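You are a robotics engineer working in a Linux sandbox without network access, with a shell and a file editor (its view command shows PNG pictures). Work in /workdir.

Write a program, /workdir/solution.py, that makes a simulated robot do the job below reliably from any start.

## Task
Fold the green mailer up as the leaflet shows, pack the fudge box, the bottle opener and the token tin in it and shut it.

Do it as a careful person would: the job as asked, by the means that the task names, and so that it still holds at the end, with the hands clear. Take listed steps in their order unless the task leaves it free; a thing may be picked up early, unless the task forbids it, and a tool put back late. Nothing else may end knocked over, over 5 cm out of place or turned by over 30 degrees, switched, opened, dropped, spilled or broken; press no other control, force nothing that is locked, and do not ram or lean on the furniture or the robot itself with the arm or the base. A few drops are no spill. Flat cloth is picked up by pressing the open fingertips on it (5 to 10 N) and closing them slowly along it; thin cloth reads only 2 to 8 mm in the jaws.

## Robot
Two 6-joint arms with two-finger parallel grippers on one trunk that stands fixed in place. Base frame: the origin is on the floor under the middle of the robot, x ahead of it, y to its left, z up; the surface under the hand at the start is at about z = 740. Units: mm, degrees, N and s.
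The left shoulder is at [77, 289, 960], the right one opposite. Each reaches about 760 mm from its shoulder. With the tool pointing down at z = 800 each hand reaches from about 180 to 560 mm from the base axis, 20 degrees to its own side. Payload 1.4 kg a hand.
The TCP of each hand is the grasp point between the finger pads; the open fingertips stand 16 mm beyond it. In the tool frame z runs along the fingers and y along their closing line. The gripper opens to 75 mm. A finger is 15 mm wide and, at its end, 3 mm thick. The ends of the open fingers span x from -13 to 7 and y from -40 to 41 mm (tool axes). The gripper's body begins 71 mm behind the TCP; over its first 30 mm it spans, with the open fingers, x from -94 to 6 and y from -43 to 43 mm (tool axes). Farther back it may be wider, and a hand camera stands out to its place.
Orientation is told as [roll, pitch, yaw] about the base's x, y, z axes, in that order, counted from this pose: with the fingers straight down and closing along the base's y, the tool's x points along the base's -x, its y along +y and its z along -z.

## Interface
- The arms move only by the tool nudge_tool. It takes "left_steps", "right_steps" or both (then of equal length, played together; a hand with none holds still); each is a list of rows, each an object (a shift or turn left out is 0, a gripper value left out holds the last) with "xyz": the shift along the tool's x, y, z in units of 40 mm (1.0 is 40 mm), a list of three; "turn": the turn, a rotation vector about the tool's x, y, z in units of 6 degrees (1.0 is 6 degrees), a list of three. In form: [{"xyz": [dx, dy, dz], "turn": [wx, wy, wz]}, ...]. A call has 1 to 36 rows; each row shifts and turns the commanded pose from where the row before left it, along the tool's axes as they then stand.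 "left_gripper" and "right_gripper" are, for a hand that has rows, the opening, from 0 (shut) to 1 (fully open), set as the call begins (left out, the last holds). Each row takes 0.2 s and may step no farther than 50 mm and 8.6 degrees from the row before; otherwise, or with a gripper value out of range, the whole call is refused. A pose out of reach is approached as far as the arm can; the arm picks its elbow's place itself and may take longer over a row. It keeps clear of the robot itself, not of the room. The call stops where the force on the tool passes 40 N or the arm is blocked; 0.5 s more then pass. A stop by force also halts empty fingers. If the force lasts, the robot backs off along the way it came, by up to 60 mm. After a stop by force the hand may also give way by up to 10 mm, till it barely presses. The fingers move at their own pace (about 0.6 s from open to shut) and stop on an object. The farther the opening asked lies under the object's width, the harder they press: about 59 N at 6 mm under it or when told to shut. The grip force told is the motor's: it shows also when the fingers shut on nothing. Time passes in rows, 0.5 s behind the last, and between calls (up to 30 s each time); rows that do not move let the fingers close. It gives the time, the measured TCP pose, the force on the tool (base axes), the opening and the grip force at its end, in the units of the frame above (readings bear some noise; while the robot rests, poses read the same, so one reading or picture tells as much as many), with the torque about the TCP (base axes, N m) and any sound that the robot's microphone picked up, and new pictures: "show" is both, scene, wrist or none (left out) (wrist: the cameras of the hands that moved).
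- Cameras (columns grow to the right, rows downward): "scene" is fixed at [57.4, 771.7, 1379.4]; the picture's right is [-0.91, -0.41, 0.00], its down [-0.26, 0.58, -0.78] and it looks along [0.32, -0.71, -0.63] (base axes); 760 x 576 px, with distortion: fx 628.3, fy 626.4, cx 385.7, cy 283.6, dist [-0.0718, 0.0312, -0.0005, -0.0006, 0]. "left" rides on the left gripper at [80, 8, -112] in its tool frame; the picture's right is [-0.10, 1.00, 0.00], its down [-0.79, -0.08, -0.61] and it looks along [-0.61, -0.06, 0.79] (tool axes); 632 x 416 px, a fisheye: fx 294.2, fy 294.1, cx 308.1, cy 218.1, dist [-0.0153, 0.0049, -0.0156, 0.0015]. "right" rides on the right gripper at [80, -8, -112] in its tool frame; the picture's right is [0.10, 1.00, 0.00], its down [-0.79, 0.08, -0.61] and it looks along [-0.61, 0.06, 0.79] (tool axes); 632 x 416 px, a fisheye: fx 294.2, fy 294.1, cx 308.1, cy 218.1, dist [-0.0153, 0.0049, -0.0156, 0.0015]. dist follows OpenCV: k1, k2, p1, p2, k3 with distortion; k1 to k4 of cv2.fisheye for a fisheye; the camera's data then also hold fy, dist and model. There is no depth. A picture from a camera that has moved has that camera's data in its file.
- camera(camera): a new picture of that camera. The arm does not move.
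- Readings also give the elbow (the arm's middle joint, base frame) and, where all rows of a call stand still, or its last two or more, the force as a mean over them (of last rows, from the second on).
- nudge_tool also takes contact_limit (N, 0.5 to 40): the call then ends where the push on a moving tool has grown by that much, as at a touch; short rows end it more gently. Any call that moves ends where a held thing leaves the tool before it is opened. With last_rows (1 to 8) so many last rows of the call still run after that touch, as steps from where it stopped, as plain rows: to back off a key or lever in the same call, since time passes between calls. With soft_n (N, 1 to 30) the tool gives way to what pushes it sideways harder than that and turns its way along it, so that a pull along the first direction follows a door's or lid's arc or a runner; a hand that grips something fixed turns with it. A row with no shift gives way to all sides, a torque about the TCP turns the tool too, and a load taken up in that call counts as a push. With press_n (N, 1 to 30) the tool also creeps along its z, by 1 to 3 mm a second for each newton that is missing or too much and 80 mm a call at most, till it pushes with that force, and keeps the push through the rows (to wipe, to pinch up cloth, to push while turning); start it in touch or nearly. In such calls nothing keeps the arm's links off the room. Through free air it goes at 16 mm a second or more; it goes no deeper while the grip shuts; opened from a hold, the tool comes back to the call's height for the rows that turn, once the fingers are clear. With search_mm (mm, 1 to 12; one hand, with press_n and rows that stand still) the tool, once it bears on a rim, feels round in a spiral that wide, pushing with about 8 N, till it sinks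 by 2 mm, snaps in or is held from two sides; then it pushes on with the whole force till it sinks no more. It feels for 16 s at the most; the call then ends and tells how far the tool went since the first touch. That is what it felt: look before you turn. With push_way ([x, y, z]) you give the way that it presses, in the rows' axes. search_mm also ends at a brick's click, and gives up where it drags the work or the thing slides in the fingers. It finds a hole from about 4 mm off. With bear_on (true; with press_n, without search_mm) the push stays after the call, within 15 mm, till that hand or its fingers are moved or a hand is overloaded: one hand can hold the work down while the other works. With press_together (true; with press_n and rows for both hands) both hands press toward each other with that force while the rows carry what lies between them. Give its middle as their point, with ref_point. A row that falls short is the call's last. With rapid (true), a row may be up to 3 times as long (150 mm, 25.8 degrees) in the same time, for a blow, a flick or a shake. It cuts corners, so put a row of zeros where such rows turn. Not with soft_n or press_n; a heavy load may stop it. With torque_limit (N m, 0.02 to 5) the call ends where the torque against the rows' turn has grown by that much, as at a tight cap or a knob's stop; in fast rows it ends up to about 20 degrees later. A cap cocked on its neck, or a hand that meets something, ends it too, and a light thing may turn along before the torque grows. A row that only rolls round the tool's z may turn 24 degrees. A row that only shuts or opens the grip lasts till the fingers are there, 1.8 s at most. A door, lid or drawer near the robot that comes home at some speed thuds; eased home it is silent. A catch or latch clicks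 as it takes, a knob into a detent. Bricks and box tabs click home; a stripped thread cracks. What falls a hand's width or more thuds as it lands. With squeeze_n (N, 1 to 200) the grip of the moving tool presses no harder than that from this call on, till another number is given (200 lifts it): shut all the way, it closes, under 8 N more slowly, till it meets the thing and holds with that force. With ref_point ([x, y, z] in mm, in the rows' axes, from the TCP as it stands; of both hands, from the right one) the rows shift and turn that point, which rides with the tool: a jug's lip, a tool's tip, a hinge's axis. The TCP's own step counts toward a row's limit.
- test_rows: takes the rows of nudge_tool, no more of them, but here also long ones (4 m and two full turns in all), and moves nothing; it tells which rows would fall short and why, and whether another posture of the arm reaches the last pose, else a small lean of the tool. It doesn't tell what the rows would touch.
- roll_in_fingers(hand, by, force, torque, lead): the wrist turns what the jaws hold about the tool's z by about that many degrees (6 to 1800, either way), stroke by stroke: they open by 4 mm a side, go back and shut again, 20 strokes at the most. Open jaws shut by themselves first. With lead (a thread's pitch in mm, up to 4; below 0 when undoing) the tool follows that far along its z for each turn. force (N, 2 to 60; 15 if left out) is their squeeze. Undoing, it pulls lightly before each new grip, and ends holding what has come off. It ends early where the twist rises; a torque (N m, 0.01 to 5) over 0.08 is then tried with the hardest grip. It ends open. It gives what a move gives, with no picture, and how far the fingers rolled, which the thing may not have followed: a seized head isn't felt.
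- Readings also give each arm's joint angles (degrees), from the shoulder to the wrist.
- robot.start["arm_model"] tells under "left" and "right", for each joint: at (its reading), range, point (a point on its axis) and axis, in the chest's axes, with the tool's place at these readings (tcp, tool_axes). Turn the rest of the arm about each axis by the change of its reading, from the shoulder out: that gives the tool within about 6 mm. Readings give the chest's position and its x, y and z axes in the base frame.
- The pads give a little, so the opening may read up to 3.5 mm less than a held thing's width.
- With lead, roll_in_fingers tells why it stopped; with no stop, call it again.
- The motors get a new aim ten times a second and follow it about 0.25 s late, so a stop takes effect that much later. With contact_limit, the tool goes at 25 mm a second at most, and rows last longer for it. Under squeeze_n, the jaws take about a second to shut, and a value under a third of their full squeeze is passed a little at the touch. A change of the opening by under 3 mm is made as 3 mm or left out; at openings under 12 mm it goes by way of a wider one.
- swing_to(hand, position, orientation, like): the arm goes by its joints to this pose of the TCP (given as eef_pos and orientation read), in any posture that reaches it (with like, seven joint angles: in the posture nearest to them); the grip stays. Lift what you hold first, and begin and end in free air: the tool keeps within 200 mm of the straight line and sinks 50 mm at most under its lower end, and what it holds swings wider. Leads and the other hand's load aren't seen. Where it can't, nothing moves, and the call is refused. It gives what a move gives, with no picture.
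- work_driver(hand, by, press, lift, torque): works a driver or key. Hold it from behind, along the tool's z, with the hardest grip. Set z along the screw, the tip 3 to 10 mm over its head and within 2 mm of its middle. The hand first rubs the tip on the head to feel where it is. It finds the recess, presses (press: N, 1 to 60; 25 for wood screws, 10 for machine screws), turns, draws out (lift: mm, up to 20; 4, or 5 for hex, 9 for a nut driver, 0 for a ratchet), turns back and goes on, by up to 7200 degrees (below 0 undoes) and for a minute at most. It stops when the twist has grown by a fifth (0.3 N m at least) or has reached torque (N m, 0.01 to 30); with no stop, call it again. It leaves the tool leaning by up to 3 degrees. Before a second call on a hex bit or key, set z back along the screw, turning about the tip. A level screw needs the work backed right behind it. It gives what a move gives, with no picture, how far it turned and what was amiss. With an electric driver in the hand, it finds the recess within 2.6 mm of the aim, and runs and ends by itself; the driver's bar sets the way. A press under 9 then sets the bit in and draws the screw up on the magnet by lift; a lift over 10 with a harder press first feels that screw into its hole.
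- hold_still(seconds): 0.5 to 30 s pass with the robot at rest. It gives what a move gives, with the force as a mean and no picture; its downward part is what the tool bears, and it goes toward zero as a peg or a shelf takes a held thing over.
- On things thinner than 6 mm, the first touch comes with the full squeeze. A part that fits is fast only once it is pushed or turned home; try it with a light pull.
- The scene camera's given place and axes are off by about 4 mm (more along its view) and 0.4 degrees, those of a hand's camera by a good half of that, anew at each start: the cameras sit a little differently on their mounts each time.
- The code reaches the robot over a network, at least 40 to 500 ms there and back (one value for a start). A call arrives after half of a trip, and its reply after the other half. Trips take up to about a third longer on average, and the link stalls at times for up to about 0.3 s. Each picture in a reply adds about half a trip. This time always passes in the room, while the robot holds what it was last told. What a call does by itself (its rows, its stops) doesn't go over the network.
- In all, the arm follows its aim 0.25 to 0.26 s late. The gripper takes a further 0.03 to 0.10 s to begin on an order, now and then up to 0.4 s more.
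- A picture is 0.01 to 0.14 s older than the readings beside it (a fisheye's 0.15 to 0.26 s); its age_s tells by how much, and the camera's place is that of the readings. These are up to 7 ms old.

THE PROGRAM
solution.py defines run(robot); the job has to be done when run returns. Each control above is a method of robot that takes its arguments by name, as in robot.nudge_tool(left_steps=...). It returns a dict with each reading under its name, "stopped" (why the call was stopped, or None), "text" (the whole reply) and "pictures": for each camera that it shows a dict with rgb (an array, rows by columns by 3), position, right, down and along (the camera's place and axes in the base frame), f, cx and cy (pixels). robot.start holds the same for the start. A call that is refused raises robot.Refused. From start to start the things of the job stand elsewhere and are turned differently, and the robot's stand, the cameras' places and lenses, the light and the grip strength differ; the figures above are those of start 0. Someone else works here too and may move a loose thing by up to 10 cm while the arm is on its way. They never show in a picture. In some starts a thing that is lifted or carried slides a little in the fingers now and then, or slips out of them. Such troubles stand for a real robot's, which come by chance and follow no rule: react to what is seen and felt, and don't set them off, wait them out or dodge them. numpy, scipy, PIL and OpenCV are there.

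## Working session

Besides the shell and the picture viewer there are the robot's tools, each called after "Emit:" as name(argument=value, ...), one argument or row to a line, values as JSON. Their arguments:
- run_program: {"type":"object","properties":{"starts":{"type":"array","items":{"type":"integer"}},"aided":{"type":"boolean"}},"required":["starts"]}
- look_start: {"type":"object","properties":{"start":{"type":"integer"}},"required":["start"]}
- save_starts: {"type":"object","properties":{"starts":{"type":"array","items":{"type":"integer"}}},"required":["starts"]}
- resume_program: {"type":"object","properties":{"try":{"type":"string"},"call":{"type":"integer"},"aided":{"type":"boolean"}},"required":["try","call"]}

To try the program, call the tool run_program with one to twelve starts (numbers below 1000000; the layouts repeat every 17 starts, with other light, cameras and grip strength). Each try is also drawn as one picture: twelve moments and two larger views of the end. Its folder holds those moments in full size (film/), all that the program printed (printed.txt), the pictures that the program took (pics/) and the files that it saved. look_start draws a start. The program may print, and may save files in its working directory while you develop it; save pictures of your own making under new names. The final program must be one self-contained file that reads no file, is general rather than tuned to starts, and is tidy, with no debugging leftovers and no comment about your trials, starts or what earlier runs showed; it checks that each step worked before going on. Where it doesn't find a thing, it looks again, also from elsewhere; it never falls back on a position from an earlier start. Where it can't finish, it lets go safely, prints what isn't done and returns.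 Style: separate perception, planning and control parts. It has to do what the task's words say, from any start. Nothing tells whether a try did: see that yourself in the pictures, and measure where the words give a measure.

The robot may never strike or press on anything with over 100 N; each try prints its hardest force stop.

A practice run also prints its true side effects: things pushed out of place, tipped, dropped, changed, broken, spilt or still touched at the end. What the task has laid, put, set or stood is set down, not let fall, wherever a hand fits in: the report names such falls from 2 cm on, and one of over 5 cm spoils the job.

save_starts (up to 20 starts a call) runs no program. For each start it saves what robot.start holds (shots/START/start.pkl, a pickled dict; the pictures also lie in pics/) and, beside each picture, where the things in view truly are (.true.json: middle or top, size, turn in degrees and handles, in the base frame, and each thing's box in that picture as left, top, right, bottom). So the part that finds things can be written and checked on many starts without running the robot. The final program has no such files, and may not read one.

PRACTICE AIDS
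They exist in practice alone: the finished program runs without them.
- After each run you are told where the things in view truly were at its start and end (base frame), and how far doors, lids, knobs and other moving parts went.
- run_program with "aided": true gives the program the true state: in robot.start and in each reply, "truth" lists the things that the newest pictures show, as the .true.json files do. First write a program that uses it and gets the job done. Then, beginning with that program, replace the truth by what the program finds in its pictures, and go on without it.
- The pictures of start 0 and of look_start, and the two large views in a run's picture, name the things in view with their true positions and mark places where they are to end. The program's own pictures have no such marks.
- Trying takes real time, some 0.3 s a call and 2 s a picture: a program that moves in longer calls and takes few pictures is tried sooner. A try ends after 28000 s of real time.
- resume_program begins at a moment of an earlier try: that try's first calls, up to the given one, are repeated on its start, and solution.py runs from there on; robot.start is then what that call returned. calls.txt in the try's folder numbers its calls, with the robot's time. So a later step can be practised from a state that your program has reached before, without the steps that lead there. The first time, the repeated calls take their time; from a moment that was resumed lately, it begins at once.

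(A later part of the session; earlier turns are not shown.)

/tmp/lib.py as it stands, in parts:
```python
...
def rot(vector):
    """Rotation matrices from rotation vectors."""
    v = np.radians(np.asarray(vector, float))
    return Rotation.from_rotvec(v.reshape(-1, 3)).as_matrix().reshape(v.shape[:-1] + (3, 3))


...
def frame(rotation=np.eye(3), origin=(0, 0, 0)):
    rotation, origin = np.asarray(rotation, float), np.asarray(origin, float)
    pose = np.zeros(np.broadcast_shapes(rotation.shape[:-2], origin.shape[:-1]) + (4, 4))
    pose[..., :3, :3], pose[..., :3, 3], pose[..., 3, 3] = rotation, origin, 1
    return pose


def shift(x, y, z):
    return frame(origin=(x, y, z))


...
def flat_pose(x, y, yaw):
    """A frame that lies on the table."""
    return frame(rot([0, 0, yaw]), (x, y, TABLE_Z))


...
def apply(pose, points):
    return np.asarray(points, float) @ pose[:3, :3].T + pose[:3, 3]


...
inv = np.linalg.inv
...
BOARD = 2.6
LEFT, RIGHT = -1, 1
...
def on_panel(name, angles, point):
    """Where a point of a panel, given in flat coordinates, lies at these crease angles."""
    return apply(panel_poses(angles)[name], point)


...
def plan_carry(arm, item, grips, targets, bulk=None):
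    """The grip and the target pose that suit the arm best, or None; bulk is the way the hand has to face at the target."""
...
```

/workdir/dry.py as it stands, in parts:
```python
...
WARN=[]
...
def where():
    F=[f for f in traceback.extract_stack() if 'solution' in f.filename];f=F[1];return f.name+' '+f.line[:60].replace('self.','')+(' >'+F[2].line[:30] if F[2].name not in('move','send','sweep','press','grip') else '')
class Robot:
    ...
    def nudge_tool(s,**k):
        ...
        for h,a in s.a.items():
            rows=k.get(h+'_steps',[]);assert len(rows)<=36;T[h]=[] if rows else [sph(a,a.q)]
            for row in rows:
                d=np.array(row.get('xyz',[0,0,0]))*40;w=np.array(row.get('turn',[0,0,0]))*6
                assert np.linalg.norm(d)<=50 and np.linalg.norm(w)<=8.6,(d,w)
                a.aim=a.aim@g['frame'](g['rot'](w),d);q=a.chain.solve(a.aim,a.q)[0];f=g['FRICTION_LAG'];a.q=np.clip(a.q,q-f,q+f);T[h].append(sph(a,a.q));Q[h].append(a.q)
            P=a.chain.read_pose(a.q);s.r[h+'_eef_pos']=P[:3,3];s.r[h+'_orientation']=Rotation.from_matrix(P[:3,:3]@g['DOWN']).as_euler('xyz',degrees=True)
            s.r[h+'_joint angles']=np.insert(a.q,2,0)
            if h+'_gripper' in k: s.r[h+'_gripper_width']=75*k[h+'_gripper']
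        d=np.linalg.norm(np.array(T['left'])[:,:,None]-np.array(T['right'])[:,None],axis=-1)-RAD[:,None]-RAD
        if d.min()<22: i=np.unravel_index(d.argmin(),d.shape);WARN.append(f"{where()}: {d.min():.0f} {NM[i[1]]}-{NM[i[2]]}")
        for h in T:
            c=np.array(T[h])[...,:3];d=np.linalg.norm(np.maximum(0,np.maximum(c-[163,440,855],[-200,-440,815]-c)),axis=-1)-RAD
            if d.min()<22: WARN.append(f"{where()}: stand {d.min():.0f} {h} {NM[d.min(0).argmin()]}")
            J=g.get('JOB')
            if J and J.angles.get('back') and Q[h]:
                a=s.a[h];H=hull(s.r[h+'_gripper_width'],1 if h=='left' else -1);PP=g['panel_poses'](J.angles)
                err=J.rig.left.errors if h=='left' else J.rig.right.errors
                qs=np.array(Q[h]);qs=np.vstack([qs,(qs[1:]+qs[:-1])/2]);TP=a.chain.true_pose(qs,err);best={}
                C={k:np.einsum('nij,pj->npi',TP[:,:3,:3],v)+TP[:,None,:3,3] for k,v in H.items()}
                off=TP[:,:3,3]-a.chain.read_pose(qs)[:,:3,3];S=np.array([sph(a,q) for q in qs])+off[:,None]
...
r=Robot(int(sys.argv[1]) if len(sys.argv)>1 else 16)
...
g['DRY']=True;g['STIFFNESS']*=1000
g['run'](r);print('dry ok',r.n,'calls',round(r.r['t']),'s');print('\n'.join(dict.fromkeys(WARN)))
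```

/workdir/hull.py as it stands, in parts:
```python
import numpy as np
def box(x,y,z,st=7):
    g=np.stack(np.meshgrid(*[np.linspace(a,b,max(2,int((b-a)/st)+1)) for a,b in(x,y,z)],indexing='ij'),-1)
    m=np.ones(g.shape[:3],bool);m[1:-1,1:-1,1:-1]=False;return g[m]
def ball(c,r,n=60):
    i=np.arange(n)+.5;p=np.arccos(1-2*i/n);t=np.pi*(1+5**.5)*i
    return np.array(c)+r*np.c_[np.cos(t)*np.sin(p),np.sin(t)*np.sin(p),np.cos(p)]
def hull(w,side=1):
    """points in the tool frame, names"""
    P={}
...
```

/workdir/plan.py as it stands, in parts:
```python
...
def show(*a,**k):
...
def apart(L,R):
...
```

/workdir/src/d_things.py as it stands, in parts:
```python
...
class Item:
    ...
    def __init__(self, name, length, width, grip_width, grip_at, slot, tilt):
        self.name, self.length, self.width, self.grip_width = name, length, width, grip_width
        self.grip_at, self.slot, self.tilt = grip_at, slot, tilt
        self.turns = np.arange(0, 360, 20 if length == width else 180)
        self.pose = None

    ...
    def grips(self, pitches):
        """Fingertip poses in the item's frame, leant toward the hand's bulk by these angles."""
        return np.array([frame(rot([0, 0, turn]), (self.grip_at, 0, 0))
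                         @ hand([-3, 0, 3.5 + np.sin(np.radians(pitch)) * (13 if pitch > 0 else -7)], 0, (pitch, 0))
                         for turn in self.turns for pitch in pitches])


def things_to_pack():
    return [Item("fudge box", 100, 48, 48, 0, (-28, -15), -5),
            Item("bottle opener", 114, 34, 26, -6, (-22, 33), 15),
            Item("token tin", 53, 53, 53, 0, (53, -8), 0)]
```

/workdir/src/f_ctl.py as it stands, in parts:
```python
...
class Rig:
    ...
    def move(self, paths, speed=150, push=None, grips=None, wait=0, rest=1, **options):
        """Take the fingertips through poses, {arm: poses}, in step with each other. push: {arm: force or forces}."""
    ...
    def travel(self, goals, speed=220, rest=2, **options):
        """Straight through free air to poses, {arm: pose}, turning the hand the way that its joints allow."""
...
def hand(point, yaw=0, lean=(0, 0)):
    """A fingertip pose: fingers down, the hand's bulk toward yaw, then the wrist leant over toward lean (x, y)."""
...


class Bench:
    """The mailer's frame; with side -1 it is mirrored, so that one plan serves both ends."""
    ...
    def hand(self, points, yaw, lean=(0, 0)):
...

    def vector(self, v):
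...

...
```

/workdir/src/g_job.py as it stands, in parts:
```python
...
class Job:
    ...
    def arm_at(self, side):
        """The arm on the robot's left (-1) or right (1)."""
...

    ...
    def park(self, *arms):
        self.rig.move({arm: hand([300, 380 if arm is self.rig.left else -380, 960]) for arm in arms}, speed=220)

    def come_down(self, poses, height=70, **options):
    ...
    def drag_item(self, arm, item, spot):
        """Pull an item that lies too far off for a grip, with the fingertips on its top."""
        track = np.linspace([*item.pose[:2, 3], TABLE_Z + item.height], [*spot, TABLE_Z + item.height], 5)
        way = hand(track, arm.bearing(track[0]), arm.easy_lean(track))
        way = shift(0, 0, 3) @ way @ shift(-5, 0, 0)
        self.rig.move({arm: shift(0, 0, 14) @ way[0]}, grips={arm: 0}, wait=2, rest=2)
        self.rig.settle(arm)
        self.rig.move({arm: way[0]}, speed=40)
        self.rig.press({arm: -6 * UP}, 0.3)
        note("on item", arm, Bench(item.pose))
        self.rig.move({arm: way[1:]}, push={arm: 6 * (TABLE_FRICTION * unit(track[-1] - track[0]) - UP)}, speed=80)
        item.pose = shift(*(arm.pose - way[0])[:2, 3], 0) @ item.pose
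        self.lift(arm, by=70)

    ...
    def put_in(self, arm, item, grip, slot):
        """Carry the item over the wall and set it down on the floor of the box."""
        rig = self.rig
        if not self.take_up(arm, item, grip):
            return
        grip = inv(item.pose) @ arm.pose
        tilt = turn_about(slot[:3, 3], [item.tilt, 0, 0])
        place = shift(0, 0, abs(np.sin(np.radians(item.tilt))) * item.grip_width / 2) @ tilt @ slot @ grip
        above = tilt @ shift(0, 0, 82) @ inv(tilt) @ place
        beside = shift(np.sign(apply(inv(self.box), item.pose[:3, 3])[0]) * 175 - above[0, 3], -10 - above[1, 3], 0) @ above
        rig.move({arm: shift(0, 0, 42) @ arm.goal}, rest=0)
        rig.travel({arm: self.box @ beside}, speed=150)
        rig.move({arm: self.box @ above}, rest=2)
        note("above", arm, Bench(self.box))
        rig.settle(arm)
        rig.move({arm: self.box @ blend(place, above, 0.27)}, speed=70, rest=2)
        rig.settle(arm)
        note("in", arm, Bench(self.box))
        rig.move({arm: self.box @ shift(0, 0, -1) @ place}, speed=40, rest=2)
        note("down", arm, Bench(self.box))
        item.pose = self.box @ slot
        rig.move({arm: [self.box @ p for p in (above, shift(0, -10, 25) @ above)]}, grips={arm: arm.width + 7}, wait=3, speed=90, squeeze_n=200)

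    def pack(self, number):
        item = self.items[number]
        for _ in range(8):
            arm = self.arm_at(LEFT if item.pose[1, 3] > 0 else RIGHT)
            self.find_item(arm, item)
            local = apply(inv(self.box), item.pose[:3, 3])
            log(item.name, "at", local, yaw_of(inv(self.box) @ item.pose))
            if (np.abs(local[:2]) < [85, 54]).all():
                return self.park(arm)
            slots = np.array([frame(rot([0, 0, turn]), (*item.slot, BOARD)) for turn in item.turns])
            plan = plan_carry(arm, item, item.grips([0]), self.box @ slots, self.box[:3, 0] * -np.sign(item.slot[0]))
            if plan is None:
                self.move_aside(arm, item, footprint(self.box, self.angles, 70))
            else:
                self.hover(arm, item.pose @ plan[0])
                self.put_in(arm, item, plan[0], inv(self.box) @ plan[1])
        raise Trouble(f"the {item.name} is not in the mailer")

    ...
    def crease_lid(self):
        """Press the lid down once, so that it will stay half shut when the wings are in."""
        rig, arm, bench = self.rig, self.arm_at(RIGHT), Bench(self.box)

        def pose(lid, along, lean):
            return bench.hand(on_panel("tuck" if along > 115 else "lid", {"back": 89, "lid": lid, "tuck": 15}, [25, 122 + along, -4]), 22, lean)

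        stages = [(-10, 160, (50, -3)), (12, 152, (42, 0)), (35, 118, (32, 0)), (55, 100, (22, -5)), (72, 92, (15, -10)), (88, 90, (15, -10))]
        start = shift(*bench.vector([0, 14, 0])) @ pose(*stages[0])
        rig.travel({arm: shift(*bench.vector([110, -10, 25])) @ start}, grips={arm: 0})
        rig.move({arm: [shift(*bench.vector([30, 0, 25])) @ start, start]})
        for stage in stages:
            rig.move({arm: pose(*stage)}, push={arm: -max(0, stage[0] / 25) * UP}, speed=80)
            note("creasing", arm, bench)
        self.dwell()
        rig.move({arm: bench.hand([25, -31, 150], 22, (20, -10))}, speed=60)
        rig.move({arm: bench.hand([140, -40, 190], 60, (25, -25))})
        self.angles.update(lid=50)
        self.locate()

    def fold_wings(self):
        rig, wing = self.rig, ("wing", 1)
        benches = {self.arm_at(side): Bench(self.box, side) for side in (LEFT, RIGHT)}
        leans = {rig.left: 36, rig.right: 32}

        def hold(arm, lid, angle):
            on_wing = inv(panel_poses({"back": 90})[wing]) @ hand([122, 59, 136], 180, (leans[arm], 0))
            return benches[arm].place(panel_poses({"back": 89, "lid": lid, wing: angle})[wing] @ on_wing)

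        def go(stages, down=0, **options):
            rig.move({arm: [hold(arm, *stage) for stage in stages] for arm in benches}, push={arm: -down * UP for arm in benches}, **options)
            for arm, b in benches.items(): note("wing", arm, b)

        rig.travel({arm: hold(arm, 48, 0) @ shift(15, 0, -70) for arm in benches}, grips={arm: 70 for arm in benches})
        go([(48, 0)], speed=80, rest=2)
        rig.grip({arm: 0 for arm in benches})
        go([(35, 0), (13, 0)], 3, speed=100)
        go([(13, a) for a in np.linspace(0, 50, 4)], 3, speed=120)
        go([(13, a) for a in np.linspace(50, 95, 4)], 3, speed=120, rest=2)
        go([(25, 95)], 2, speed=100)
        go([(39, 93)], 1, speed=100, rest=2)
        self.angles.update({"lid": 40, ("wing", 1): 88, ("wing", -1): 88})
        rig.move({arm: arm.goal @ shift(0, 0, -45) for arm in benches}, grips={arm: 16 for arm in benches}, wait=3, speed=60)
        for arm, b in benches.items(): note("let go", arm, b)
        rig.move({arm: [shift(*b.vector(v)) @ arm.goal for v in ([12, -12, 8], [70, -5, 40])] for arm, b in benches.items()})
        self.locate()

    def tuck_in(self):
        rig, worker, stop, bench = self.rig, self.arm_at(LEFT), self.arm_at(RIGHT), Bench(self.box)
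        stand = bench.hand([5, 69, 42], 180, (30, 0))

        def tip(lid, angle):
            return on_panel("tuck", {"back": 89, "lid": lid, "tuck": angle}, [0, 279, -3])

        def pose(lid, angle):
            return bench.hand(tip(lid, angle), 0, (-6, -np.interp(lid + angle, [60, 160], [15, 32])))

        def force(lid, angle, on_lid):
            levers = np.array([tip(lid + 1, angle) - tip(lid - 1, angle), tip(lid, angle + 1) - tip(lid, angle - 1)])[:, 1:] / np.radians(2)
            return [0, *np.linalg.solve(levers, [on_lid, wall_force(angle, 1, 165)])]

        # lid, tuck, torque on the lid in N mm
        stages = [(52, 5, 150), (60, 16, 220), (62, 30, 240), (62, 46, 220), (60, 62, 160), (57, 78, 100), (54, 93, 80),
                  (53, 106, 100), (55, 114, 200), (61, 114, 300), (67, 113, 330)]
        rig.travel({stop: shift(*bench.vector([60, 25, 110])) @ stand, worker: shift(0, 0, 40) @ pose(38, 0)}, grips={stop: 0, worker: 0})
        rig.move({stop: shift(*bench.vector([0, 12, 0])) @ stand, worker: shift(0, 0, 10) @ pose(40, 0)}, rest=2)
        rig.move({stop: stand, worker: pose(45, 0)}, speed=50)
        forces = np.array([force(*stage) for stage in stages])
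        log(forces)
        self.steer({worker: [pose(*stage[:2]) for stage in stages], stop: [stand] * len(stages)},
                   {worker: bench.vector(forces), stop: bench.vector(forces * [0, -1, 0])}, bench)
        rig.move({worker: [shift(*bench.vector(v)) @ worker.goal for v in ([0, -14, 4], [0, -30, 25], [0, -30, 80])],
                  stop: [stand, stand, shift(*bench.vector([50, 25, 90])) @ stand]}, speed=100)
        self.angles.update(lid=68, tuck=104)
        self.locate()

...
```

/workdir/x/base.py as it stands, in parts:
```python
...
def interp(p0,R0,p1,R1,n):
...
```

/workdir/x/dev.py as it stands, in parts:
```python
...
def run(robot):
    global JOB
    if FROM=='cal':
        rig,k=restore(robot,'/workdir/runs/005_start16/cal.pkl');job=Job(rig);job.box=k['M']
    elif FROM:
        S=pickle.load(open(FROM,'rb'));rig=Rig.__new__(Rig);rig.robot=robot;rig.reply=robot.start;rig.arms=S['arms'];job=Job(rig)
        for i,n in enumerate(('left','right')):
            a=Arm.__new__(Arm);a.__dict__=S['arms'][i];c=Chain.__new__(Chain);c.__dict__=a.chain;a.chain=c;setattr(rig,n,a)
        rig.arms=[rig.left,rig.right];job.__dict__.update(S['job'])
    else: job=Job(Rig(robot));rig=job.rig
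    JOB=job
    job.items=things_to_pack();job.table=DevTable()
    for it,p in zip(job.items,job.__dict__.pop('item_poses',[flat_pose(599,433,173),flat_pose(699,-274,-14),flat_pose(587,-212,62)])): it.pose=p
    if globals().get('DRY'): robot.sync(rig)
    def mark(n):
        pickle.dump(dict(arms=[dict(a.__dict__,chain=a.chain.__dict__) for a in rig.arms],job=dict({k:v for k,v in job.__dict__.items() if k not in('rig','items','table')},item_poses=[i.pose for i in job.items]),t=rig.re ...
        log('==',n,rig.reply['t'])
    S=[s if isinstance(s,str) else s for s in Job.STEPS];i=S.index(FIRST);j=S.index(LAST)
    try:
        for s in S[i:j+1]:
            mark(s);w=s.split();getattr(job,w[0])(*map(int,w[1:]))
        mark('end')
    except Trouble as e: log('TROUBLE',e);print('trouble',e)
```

```bash
cd /workdir && python3 - <<'E'
s=open('dry.py').read()
s=s.replace("""            if h+'_gripper' in k: s.r[h+'_gripper_width']=75*k[h+'_gripper']
""","""            if h+'_gripper' in k:
                s.r[h+'_gripper_width']=75*k[h+'_gripper'];f=sys._getframe()
                while f and f.f_code.co_name!='take_up': f=f.f_back
                if f and k[h+'_gripper']==0: s.r[h+'_gripper_width']=f.f_locals['item'].grip_width
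""")
open('dry.py','w').write(s)
E
./mk 38:fold_wings "pack 0" shut_lid; cat /tmp/dry/log.txt | grep -v "^[0-9]" | head -40
```

```text
resume 038_start16 call 256 t 532.0 532.0 fold_wings.pkl
trouble the bottle opener is not in the mailer
dry ok 108 calls 163 s
pack put_in(arm, item, plan[0], inv(box) @ plan[1]) >rig.travel({arm: self.box @ be: left ('wing', -1):finger=9
pack put_in(arm, item, plan[0], inv(box) @ plan[1]) >rig.move({arm: self.box @ abov: -46 bodyC-bodyB
pack put_in(arm, item, plan[0], inv(box) @ plan[1]) >rig.move({arm: self.box @ blen: -57 j5n-j5m
pack put_in(arm, item, plan[0], inv(box) @ plan[1]) >rig.move({arm: self.box @ blen: left tuck:j5m=3
pack put_in(arm, item, plan[0], inv(box) @ plan[1]) >rig.move({arm: self.box @ shif: -49 j5m-bodyC
pack put_in(arm, item, plan[0], inv(box) @ plan[1]) >rig.move({arm: self.box @ shif: left tuck:j5m=9
pack put_in(arm, item, plan[0], inv(box) @ plan[1]) >rig.move({arm: [self.box @ p f: -59 j5n-j5m
pack put_in(arm, item, plan[0], inv(box) @ plan[1]) >rig.move({arm: [self.box @ p f: left tuck:j5m=2
pack return park(arm) >self.rig.move({arm: hand([300,: -51 j5m-j5m
pack move_aside(arm, item, footprint(box, angles,  >return self.drag_item(arm, ite: right lid:finger=2 tuck:finger=0 ('wing', 1):finger=0

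== pack 0 0.0
fudge box at [-440.5, 194.3, 0.0] -96.0
aside fudge box [470.0, 384.0] True
fudge box at [-389.2, 66.2, 0.0] -96.0
fudge box at [-28.0, -15.0, 2.6] 180.0
== pack 1 45.3
bottle opener at [264.7, 306.7, 0.0] 77.0
aside bottle opener [470.0, -384.0] False
bottle opener at [379.1, 83.5, 0.0] 77.0
aside bottle opener [470.0, -384.0] True
bottle opener at [378.7, 79.6, 0.0] 77.0
aside bottle opener [470.0, -384.0] True
bottle opener at [378.7, 79.6, 0.0] 77.0
aside bottle opener [470.0, -384.0] True
bottle opener at [378.7, 79.6, 0.0] 77.0
aside bottle opener [470.0, -384.0] True
bottle opener at [378.7, 79.6, 0.0] 77.0
aside bottle opener [470.0, -384.0] True
bottle opener at [378.7, 79.6, 0.0] 77.0
aside bottle opener [470.0, -384.0] True
bottle opener at [378.7, 79.6, 0.0] 77.0
aside bottle opener [470.0, -384.0] True
TROUBLE the bottle opener is not in the mailer
```

```bash
cd /workdir && python3 - <<'E'
s=open('src/g_job.py').read()
s=s.replace('''        self.rig.move({arm: hand([300, 380 if arm is self.rig.left else -380, 960]) for arm in arms}, speed=220)
''','''        self.rig.travel({arm: hand([300, 380 if arm is self.rig.left else -380, 950]) for arm in arms})
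''')
s=s.replace('''        self.rig.move({arm: shift(0, 0, 14) @ way[0]}, grips={arm: 0}, wait=2, rest=2)
''','''        self.rig.travel({arm: shift(0, 0, 50) @ way[0]}, grips={arm: 0})
        self.rig.move({arm: shift(0, 0, 14) @ way[0]}, rest=2)
''')
s=s.replace('''        item = self.items[number]
        for _ in range(8):
            arm = self.arm_at(LEFT if item.pose[1, 3] > 0 else RIGHT)
''','''        item = self.items[number]
        arm = self.arm_at(item.side)
        slots = np.array([frame(rot([0, 0, turn]), (item.slot[0] * self.items[-1].side, item.slot[1], BOARD)) for turn in item.turns])
        self.park(self.arm_at(-item.side))
        for _ in range(8):
''')
s=s.replace('''            slots = np.array([frame(rot([0, 0, turn]), (*item.slot, BOARD)) for turn in item.turns])
            plan = plan_carry(arm, item, item.grips([0]), self.box @ slots, self.box[:3, 0] * -np.sign(item.slot[0]))
''','''            plan = plan_carry(arm, item, item.grips([0]), self.box @ slots, -item.side * self.box[:3, 0])
''')
s=s.replace("shift(np.sign(apply(inv(self.box), item.pose[:3, 3])[0]) * 175 - above[0, 3], -10 - above[1, 3], 0) @ above","shift(item.side * 175 - above[0, 3], -25 - above[1, 3], 0) @ above")
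s=s.replace("                return self.park(arm)\n","                return\n")
s=s.replace('''        rig, arm, bench = self.rig, self.arm_at(RIGHT), Bench(self.box)

        def pose(lid, along''','''        rig, arm, bench = self.rig, self.arm_at(RIGHT), Bench(self.box)
        rig.move({arm: bench.hand([150, -40, 150], 120, (15, -10))})

        def pose(lid, along''')
open('src/g_job.py','w').write(s)
s=open('src/d_things.py').read()
s=s.replace("(-28, -15), -5)","(-28, -11), 0)").replace("3.5 + np.sin","5.5 + np.sin").replace("self.pose = None","self.pose = self.side = None")
open('src/d_things.py','w').write(s)
s=open('x/dev.py').read()
s=s.replace("it.pose=p\n","it.pose=p;it.side=LEFT if it.name[0]=='f' else RIGHT\n")
open('x/dev.py','w').write(s)
E
./mk 38:fold_wings "pack 0" shut_lid; cat /tmp/dry/log.txt | grep -v "^[0-9]" | head -40
```

```text
resume 038_start16 call 256 t 532.0 532.0 fold_wings.pkl
ip({arm: 0 for arm in benches}): left ('wing', -1):finger=10
fold_wings go([(13, a) for a in np.linspace(50, 95, 4)], 3, speed=120,  >rig.move({arm: [hold(arm, *sta: 18 j5m-j5m
fold_wings go([(13, a) for a in np.linspace(50, 95, 4)], 3, speed=120,  >rig.move({arm: [hold(arm, *sta: left lid:finger=3 tuck:finger=3 ('wing', -1):finger=8
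fold_wings go([(13, a) for a in np.linspace(50, 95, 4)], 3, speed=120,  >rig.move({arm: [hold(arm, *sta: right lid:finger=6 tuck:finger=6 ('wing', 1):finger=9
fold_wings go([(25, 95)], 2, speed=100) >rig.move({arm: [hold(arm, *sta: 19 j5m-j5m
fold_wings go([(25, 95)], 2, speed=100) >rig.move({arm: [hold(arm, *sta: left lid:finger=2 tuck:finger=0 ('wing', -1):finger=9
fold_wings go([(25, 95)], 2, speed=100) >rig.move({arm: [hold(arm, *sta: right lid:finger=1 tuck:finger=0 ('wing', 1):finger=9
fold_wings go([(39, 93)], 1, speed=100, rest=2) >rig.move({arm: [hold(arm, *sta: left lid:finger=5 tuck:finger=0
fold_wings go([(39, 93)], 1, speed=100, rest=2) >rig.move({arm: [hold(arm, *sta: right lid:finger=3 tuck:finger=0 ('wing', 1):finger=10
fold_wings rig.move({arm: arm.goal @ shift(0, 0, -45) for arm in benche: stand -12 left cam
fold_wings rig.move({arm: arm.goal @ shift(0, 0, -45) for arm in benche: left tuck:finger=0
fold_wings rig.move({arm: arm.goal @ shift(0, 0, -45) for arm in benche: stand 3 right cam
fold_wings rig.move({arm: arm.goal @ shift(0, 0, -45) for arm in benche: right tuck:finger=2
fold_wings rig.move({arm: [shift(*b.vector(v)) @ arm.goal for v in ([12: stand -23 left cam
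fold_wings rig.move({arm: [shift(*b.vector(v)) @ arm.goal for v in ([12: stand -7 right cam
tuck_in rig.travel({stop: shift(*bench.vector([60, 25, 110])) @ stan >return self.move(paths, speed,: stand -12 left cam
tuck_in rig.travel({stop: shift(*bench.vector([60, 25, 110])) @ stan >return self.move(paths, speed,: stand -0 right cam
tuck_in rig.move({stop: shift(*bench.vector([0, 12, 0])) @ stand, wo: 11 bodyC-fore2
tuck_in rig.move({stop: shift(*bench.vector([0, 12, 0])) @ stand, wo: right lid:finger=5
tuck_in rig.move({stop: stand, worker: pose(45, 0)}, speed=50): 13 bodyC-fore2
tuck_in rig.move({stop: stand, worker: pose(45, 0)}, speed=50): right lid:finger=0
tuck_in steer({worker: [pose(*stage[:2]) for stage in stages],  >self.rig.move({arm: way[i] for: 14 j5m-fore2
tuck_in steer({worker: [pose(*stage[:2]) for stage in stages],  >self.rig.move({arm: way[i] for: right lid:finger=0
tuck_in steer({worker: [pose(*stage[:2]) for stage in stages],  >self.rig.move({arm: way[i] for: 18 j5m-fore2
tuck_in steer({worker: [pose(*stage[:2]) for stage in stages],  >self.rig.move({arm: way[i] for: left tuck:finger=10
tuck_in steer({worker: [pose(*stage[:2]) for stage in stages],  >self.rig.move({arm: way[i] for: left tuck:body=6
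tuck_in steer({worker: [pose(*stage[:2]) for stage in stages],  >self.rig.move({arm: way[i] for: left tuck:body=2
tuck_in steer({worker: [pose(*stage[:2]) for stage in stages],  >self.rig.move({arm: way[i] for: left tuck:body=5
tuck_in rig.move({worker: [shift(*bench.vector(v)) @ worker.goal for: right lid:finger=0
shut_lid rig.move({worker: bench.hand([0, -35, z], *grip)}, push={wor: left lid:finger=5 tuck:finger=5
shut_lid rig.move({worker: bench.hand([0, -35, z], *grip)}, push={wor: left lid:finger=1 tuck:finger=0
shut_lid rig.move({worker: bench.hand([0, -35, z], *grip)}, push={wor: left lid:finger=0 tuck:finger=0
shut_lid lift(worker, by=100) >self.rig.move({arm: shift(0, 0: left lid:finger=0 tuck:finger=0

== pack 0 0.0
fudge box at [-440.5, 194.3, 0.0] -96.0
aside fudge box [470.0, 384.0] True
fudge box at [-389.2, 66.2, 0.0] -96.0
fudge box at [-28.0, -11.0, 2.6] 180.0
== pack 1 44.1
bottle opener at [264.7, 306.7, 0.0] 77.0
aside bottle opener [470.0, -384.0] False
bottle opener at [379.1, 83.5, 0.0] 77.0
bottle opener at [-22.0, 33.0, 2.6] 180.0
== pack 2 90.7
token tin at [204.7, 193.6, 0.0] 153.0
aside token tin [470.0, -348.0] True
token tin at [342.7, 79.0, 0.0] 153.0
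token tin at [53.0, -8.0, 2.6] 160.0
== crease_lid 138.0
== fold_wings 165.7
== tuck_in 189.9
[[0.0, -18.2, 13.6], [0.0, 3.1, -3.3], [0.0, 3.7, -3.2], [0.0, 4.8, -3.1], [0.0, 5.8, -2.9], [0.0, 6.6, -2.7], [0.0, 7.1, -2.8], [0.0, 7.5, -3.2], [0.0, 7.9, -3.9], [0.0, 8.1, -4.0], [0.0, 8.3, -3.3]]
== shut_lid 214.4
== end 234.2
```

```bash
cd /workdir && cat > /tmp/p3.py <<'E'
exec(open('/workdir/plan.py').read())
for bx in (430,):
  box=flat_pose(bx,0,-90);B=Bench(box)
  for sy,sl in ((180,(30,0)),(180,(45,0)),(22,(35,0)),(22,(45,-5))):
   S=B.hand([5,69,42],sy,sl)
   print(' stop',sy,sl,show(1,S,box,{'back':89,'lid':45,('wing',1):88,('wing',-1):88},names=('lid','tuck')))
   for wy,wl in ((0,-6),(0,-15),(20,-10)):
    o=[]
    for lid,t,ln in ((40,0,15),(60,16,17),(62,46,23),(54,93,30),(55,113,32),(66,113,32)):
     ang={'back':89,'lid':lid,'tuck':t,('wing',1):88,('wing',-1):88}
     W=B.hand(on_panel('tuck',ang,[0,279,-3]),wy,(wl,-ln))
     o.append(show(-1,W,box,ang).split(' ')[0][:9]+'/'+apart(W,S).split(':')[0])
    print('   ',wy,wl,*o)
E
python3 /tmp/p3.py
```

```text
 stop 180 (30, 0) 1:finger-lid j4:44
    0 -6 22:finger/11 30:finger/2 37:finger/23 29:finger/27 19:finger/27 12:finger/42
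    0 -15 20:finger/24 28:finger/28 35:finger/42 27:finger/45 18:finger/44 11:finger/55
    20 -10 22:finger/5 30:finger/8 37:finger/21 28:finger/25 14:finger/25 7:finger-/36
 stop 180 (45, 0) 0:finger-lid j5:48
    0 -6 22:finger/37 30:finger/27 37:finger/41 29:finger/44 19:finger/44 12:finger/56
    0 -15 20:finger/52 28:finger/58 35:finger/66 27:finger/68 18:finger/68 11:finger/73
    20 -10 22:finger/35 30:finger/40 37:finger/46 28:finger/49 14:finger/49 7:finger-/57
 stop 22 (35, 0) 0:finger-lid j6:27
    0 -6 22:finger/32 30:finger/66 37:finger/75 29:finger/64 19:finger/55 12:finger/60
    0 -15 20:finger/32 28:finger/71 35:finger/77 27:finger/65 18:finger/55 11:finger/60
    20 -10 22:finger/31 30:finger/60 37:finger/65 28:finger/53 14:finger/43 7:finger-/47
 stop 22 (45, -5) 0:finger-lid j6:25
    0 -6 22:finger/33 30:finger/62 37:finger/65 29:finger/52 19:finger/42 12:finger/46
    0 -15 20:finger/33 28:finger/64 35:finger/70 27:finger/57 18:finger/47 11:finger/50
    20 -10 22:finger/32 30:finger/56 37:finger/59 28:finger/46 14:finger/37 7:finger-/39
```

```bash
cd /workdir && python3 - <<'E'
s=open('src/g_job.py').read()
s=s.replace("stand = bench.hand([5, 69, 42], 180, (30, 0))","stand = bench.hand([-10, 67, 42], 192, (43, 9))")
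s=s.replace("(-6, -np.interp(lid + angle, [60, 160], [15, 32]))","(-12, -np.interp(lid + angle, [60, 160], [15, 32]))")
s=s.replace("stages = [(52, 5, 150), (60, 16, 220),","stages = [(52, 10, 190), (60, 18, 240),")
s=s.replace('''        go([(35, 0), (13, 0)], 3, speed=100)
''','''        self.box = flat_pose(430, 0, -90)
        benches = {self.arm_at(side): Bench(self.box, side) for side in (LEFT, RIGHT)}
        go([(40, 0)], 1, speed=60)
        go([(13, 0)], 3, speed=100)
''')
s=s.replace("arm.goal @ shift(0, 0, -45) for arm in benches}, grips={arm: 16","arm.goal @ shift(0, 0, -30) for arm in benches}, grips={arm: 16")
s=s.replace('''        rig.move({arm: [shift(*b.vector(v)) @ arm.goal for v in ([12, -12, 8], [70, -5, 40])] for arm, b in benches.items()})
''','''        rig.move({arm: [shift(*b.vector([40, 0, 0])) @ arm.goal, b.hand([185, -50, 150], 90, (20, -45))] for arm, b in benches.items()})
''')
open('src/g_job.py','w').write(s)
E
sed -i 's/\.stdout\[-3500:\]/.stdout[-4500:]/' mk; sed -i 's/f=F\[1\];return f.name+. .+f.line\[:60\].replace(.self...,..)+.*/f=F[1];return f.name+":"+" ".join(f.line.replace("self.","").replace("rig.","").split())[:45]+(">"+F[2].line.replace("self.","").replace("rig.","")[:22] if F[2].name not in("move","send","sweep","press","grip","travel") else "")/' dry.py; grep -n "def where" -A2 dry.py;  ./mk 38:fold_wings "pack 0" shut_lid | grep -v "^fold_wings.*wing"; cat /tmp/dry/log.txt | grep  "^\[\["
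```

```text
21:def where():
22-    F=[f for f in traceback.extract_stack() if 'solution' in f.filename];f=F[1];return f.name+' '+f.line[:60].replace('self.','')+(' >'+F[2].line[:30] if F[2].name not in('move','send','sweep','press','grip') else '')
23-class Robot:
resume 038_start16 call 256 t 532.0 532.0 fold_wings.pkl
trouble the right hand cannot reach [522. -50. 892.]
dry ok 96 calls 192 s
pack put_in(arm, item, plan[0], inv(box) @ plan[1]) >rig.move({arm: [self.box @ p f: right lid:finger=8
pack move_aside(arm, item, footprint(box, angles,  >self.hover(arm, item.pose @ gr: right lid:finger=0 tuck:finger=0 ('wing', 1):finger=0
pack move_aside(arm, item, footprint(box, angles,  >if self.take_up(arm, item, gri: right ('wing', 1):cam=0
pack move_aside(arm, item, footprint(box, angles,  >self.rig.move({arm: shift(0, 0: right ('wing', 1):cam=0
pack move_aside(arm, item, footprint(box, angles,  >self.rig.travel({arm: shift(0,: right ('wing', 1):cam=2
pack put_in(arm, item, plan[0], inv(box) @ plan[1]) >rig.move({arm: self.box @ blen: right tuck:j5m=0
pack put_in(arm, item, plan[0], inv(box) @ plan[1]) >rig.move({arm: self.box @ shif: right lid:j5m=9 tuck:j5m=4
pack put_in(arm, item, plan[0], inv(box) @ plan[1]) >rig.move({arm: [self.box @ p f: right lid:j5m=9 tuck:j5m=0
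crease_lid rig.move({arm: [shift(*bench.vector([30, 0, 25])) @ start, s: right tuck:finger=7
crease_lid rig.move({arm: pose(*stage)}, push={arm: -max(0, stage[0] / : right tuck:finger=0
fold_wings go([(39, 93)], 1, speed=100, rest=2) >rig.move({arm: [hold(arm, *sta: left lid:finger=5 tuck:finger=0
fold_wings rig.move({arm: arm.goal @ shift(0, 0, -30) for arm in benche: left tuck:finger=0
fold_wings rig.move({arm: arm.goal @ shift(0, 0, -30) for arm in benche: right tuck:finger=2
```

```bash
cd /workdir && python3 - <<'E'
s=open('dry.py').read()
i=s.index('def where():');j=s.index('class Robot:')
s=s[:i]+'''def where():
    F=[f for f in traceback.extract_stack() if 'solution' in f.filename][1:];c=lambda f:f.line.replace("self.","").replace("rig.","")
    F=[f for f in F if f.name not in("move","send","sweep","press","grip","travel","nudge_tool","settle","steer","drive","come_down","lift")]
    return F[-1].name+':'+c(F[-1])[:48]
'''+s[j:]
s=s.replace("print('\\n'.join(dict.fromkeys(WARN)))","""W={}
for w in dict.fromkeys(WARN): k,v=w.split(': ',1) if w.count(': ')==1 else w.rsplit(': ',1);W.setdefault(k,[]).append(v)
for k,v in W.items(): print(k,'=>',' | '.join(v)[:130])""").replace("'s');W={}","'s')\nW={}")
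open('dry.py','w').write(s)
s=open('src/d_things.py').read()
s=s.replace("(-28, -11), 0)","(-28, 23), 15)").replace("(-22, 33), 15)","(-20, -22), 0)").replace("(53, -8), 0)","(53, 21), 16)")
open('src/d_things.py','w').write(s)
s=open('src/g_job.py').read()
s=s.replace("""        rig.move({arm: [self.box @ p for p in (above, shift(0, -10, 25) @ above)]}, grips={arm: arm.width + 7}, wait=3, speed=90, squeeze_n=200)
""","""        rig.move({arm: self.box @ above}, grips={arm: arm.width + 7}, wait=3, speed=90, squeeze_n=200)
        rig.move({arm: self.box @ shift(item.side * 70, -15, 30) @ beside}, speed=200)
""")
s=s.replace("""        rig.travel({stop: shift(*bench.vector([60, 25, 110])) @ stand, worker: shift(0, 0, 40) @ pose(38, 0)}, grips={stop: 0, worker: 0})
        rig.move({stop: shift(*bench.vector([0, 12, 0])) @ stand, worker: shift(0, 0, 10) @ pose(40, 0)}, rest=2)
""","""        aside = bench.hand([165, 75, 70], 170, (43, -5))
        rig.travel({stop: aside, worker: shift(*bench.vector([-70, -10, 35])) @ pose(38, 0)}, grips={stop: 0, worker: 0}, rest=0)
        rig.move({stop: [shift(*bench.vector([x, 12, 0])) @ stand for x in (90, 0)],
                  worker: [shift(0, 0, z) @ pose(40, 0) for z in (30, 10)]}, rest=2)
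""")
s=s.replace("stop: [stand, stand, shift(*bench.vector([50, 25, 90])) @ stand]}, speed=100)","stop: [stand, shift(*bench.vector([0, 12, 0])) @ stand, aside]}, speed=100)")
s=s.replace("""        rig.move({arm: bench.hand([150, -40, 150], 120, (15, -10))})
""","")
s=s.replace("""        self.park(self.arm_at(-item.side))
""","""        self.park(*self.rig.arms)
""")
open('src/g_job.py','w').write(s)
E
./mk 38:fold_wings "pack 0" shut_lid ; cat /tmp/dry/log.txt | grep  "^\[\["
```

```text
resume 038_start16 call 256 t 532.0 532.0 fold_wings.pkl
dry ok 121 calls 242 s
put_in:move({arm: box @ above}, grips={arm: arm.width + => left lid:finger=9
hover:travel({arm: shift(0, 0, height) @ pose}, grips= => right ('wing', 1):cam=0
take_up:move({arm: shift(0, 0, 24) @ pick}, grips={arm:  => right ('wing', 1):cam=0
take_up:move({arm: pick}, speed=45, rest=2) => right ('wing', 1):cam=0
take_up:grip({arm: 0}, squeeze_n=30) => right ('wing', 1):cam=0
take_up:grip({arm: 0}) => right ('wing', 1):cam=0
move_aside:move({arm: shift(0, 0, 42) @ arm.goal}) => right ('wing', 1):cam=0
move_aside:travel({arm: shift(0, 0, 42) @ target @ grip}, s => right ('wing', 1):cam=2
crease_lid:move({arm: [shift(*bench.vector([30, 0, 25])) @  => right tuck:finger=7
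crease_lid:move({arm: pose(*stage)}, push={arm: -max(0, sta => right tuck:finger=0
fold_wings:grip({arm: 0 for arm in benches}) => left ('wing', -1):finger=10
go:move({arm: [hold(arm, *stage) for stage in stage => left lid:finger=3 tuck:finger=3 ('wing', -1):finger=7 | right lid:finger=6 tuck:finger=6 ('wing', 1):finger=9 | left lid:finger=1 
fold_wings:move({arm: arm.goal @ shift(0, 0, -30) for arm i => left tuck:finger=0 | right tuck:finger=2
tuck_in:move({stop: [shift(*bench.vector([x, 12, 0])) @  => right lid:finger=9 ('wing', 1):finger=10
tuck_in:move({stop: stand, worker: pose(45, 0)}, speed=5 => right lid:finger=0
tuck_in:steer({worker: [pose(*stage[:2]) for stage in st => right lid:finger=0 | left tuck:body=10 | left tuck:body=4 | left tuck:body=0
tuck_in:move({worker: [shift(*bench.vector(v)) @ worker. => right lid:finger=0 ('wing', 1):finger=10
shut_lid:move({worker: bench.hand([0, -35, z], *grip)}, p => left lid:finger=5 tuck:finger=5 | left lid:finger=0 tuck:finger=0
shut_lid:lift(worker, by=100) => left lid:finger=0 tuck:finger=0

[[0.0, 4.0, -4.7], [0.0, 2.5, -3.1], [0.0, 3.7, -3.2], [0.0, 4.8, -3.1], [0.0, 5.8, -2.9], [0.0, 6.6, -2.7], [0.0, 7.1, -2.8], [0.0, 7.5, -3.2], [0.0, 7.9, -3.9], [0.0, 8.1, -4.0], [0.0, 8.3, -3.3]]
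```

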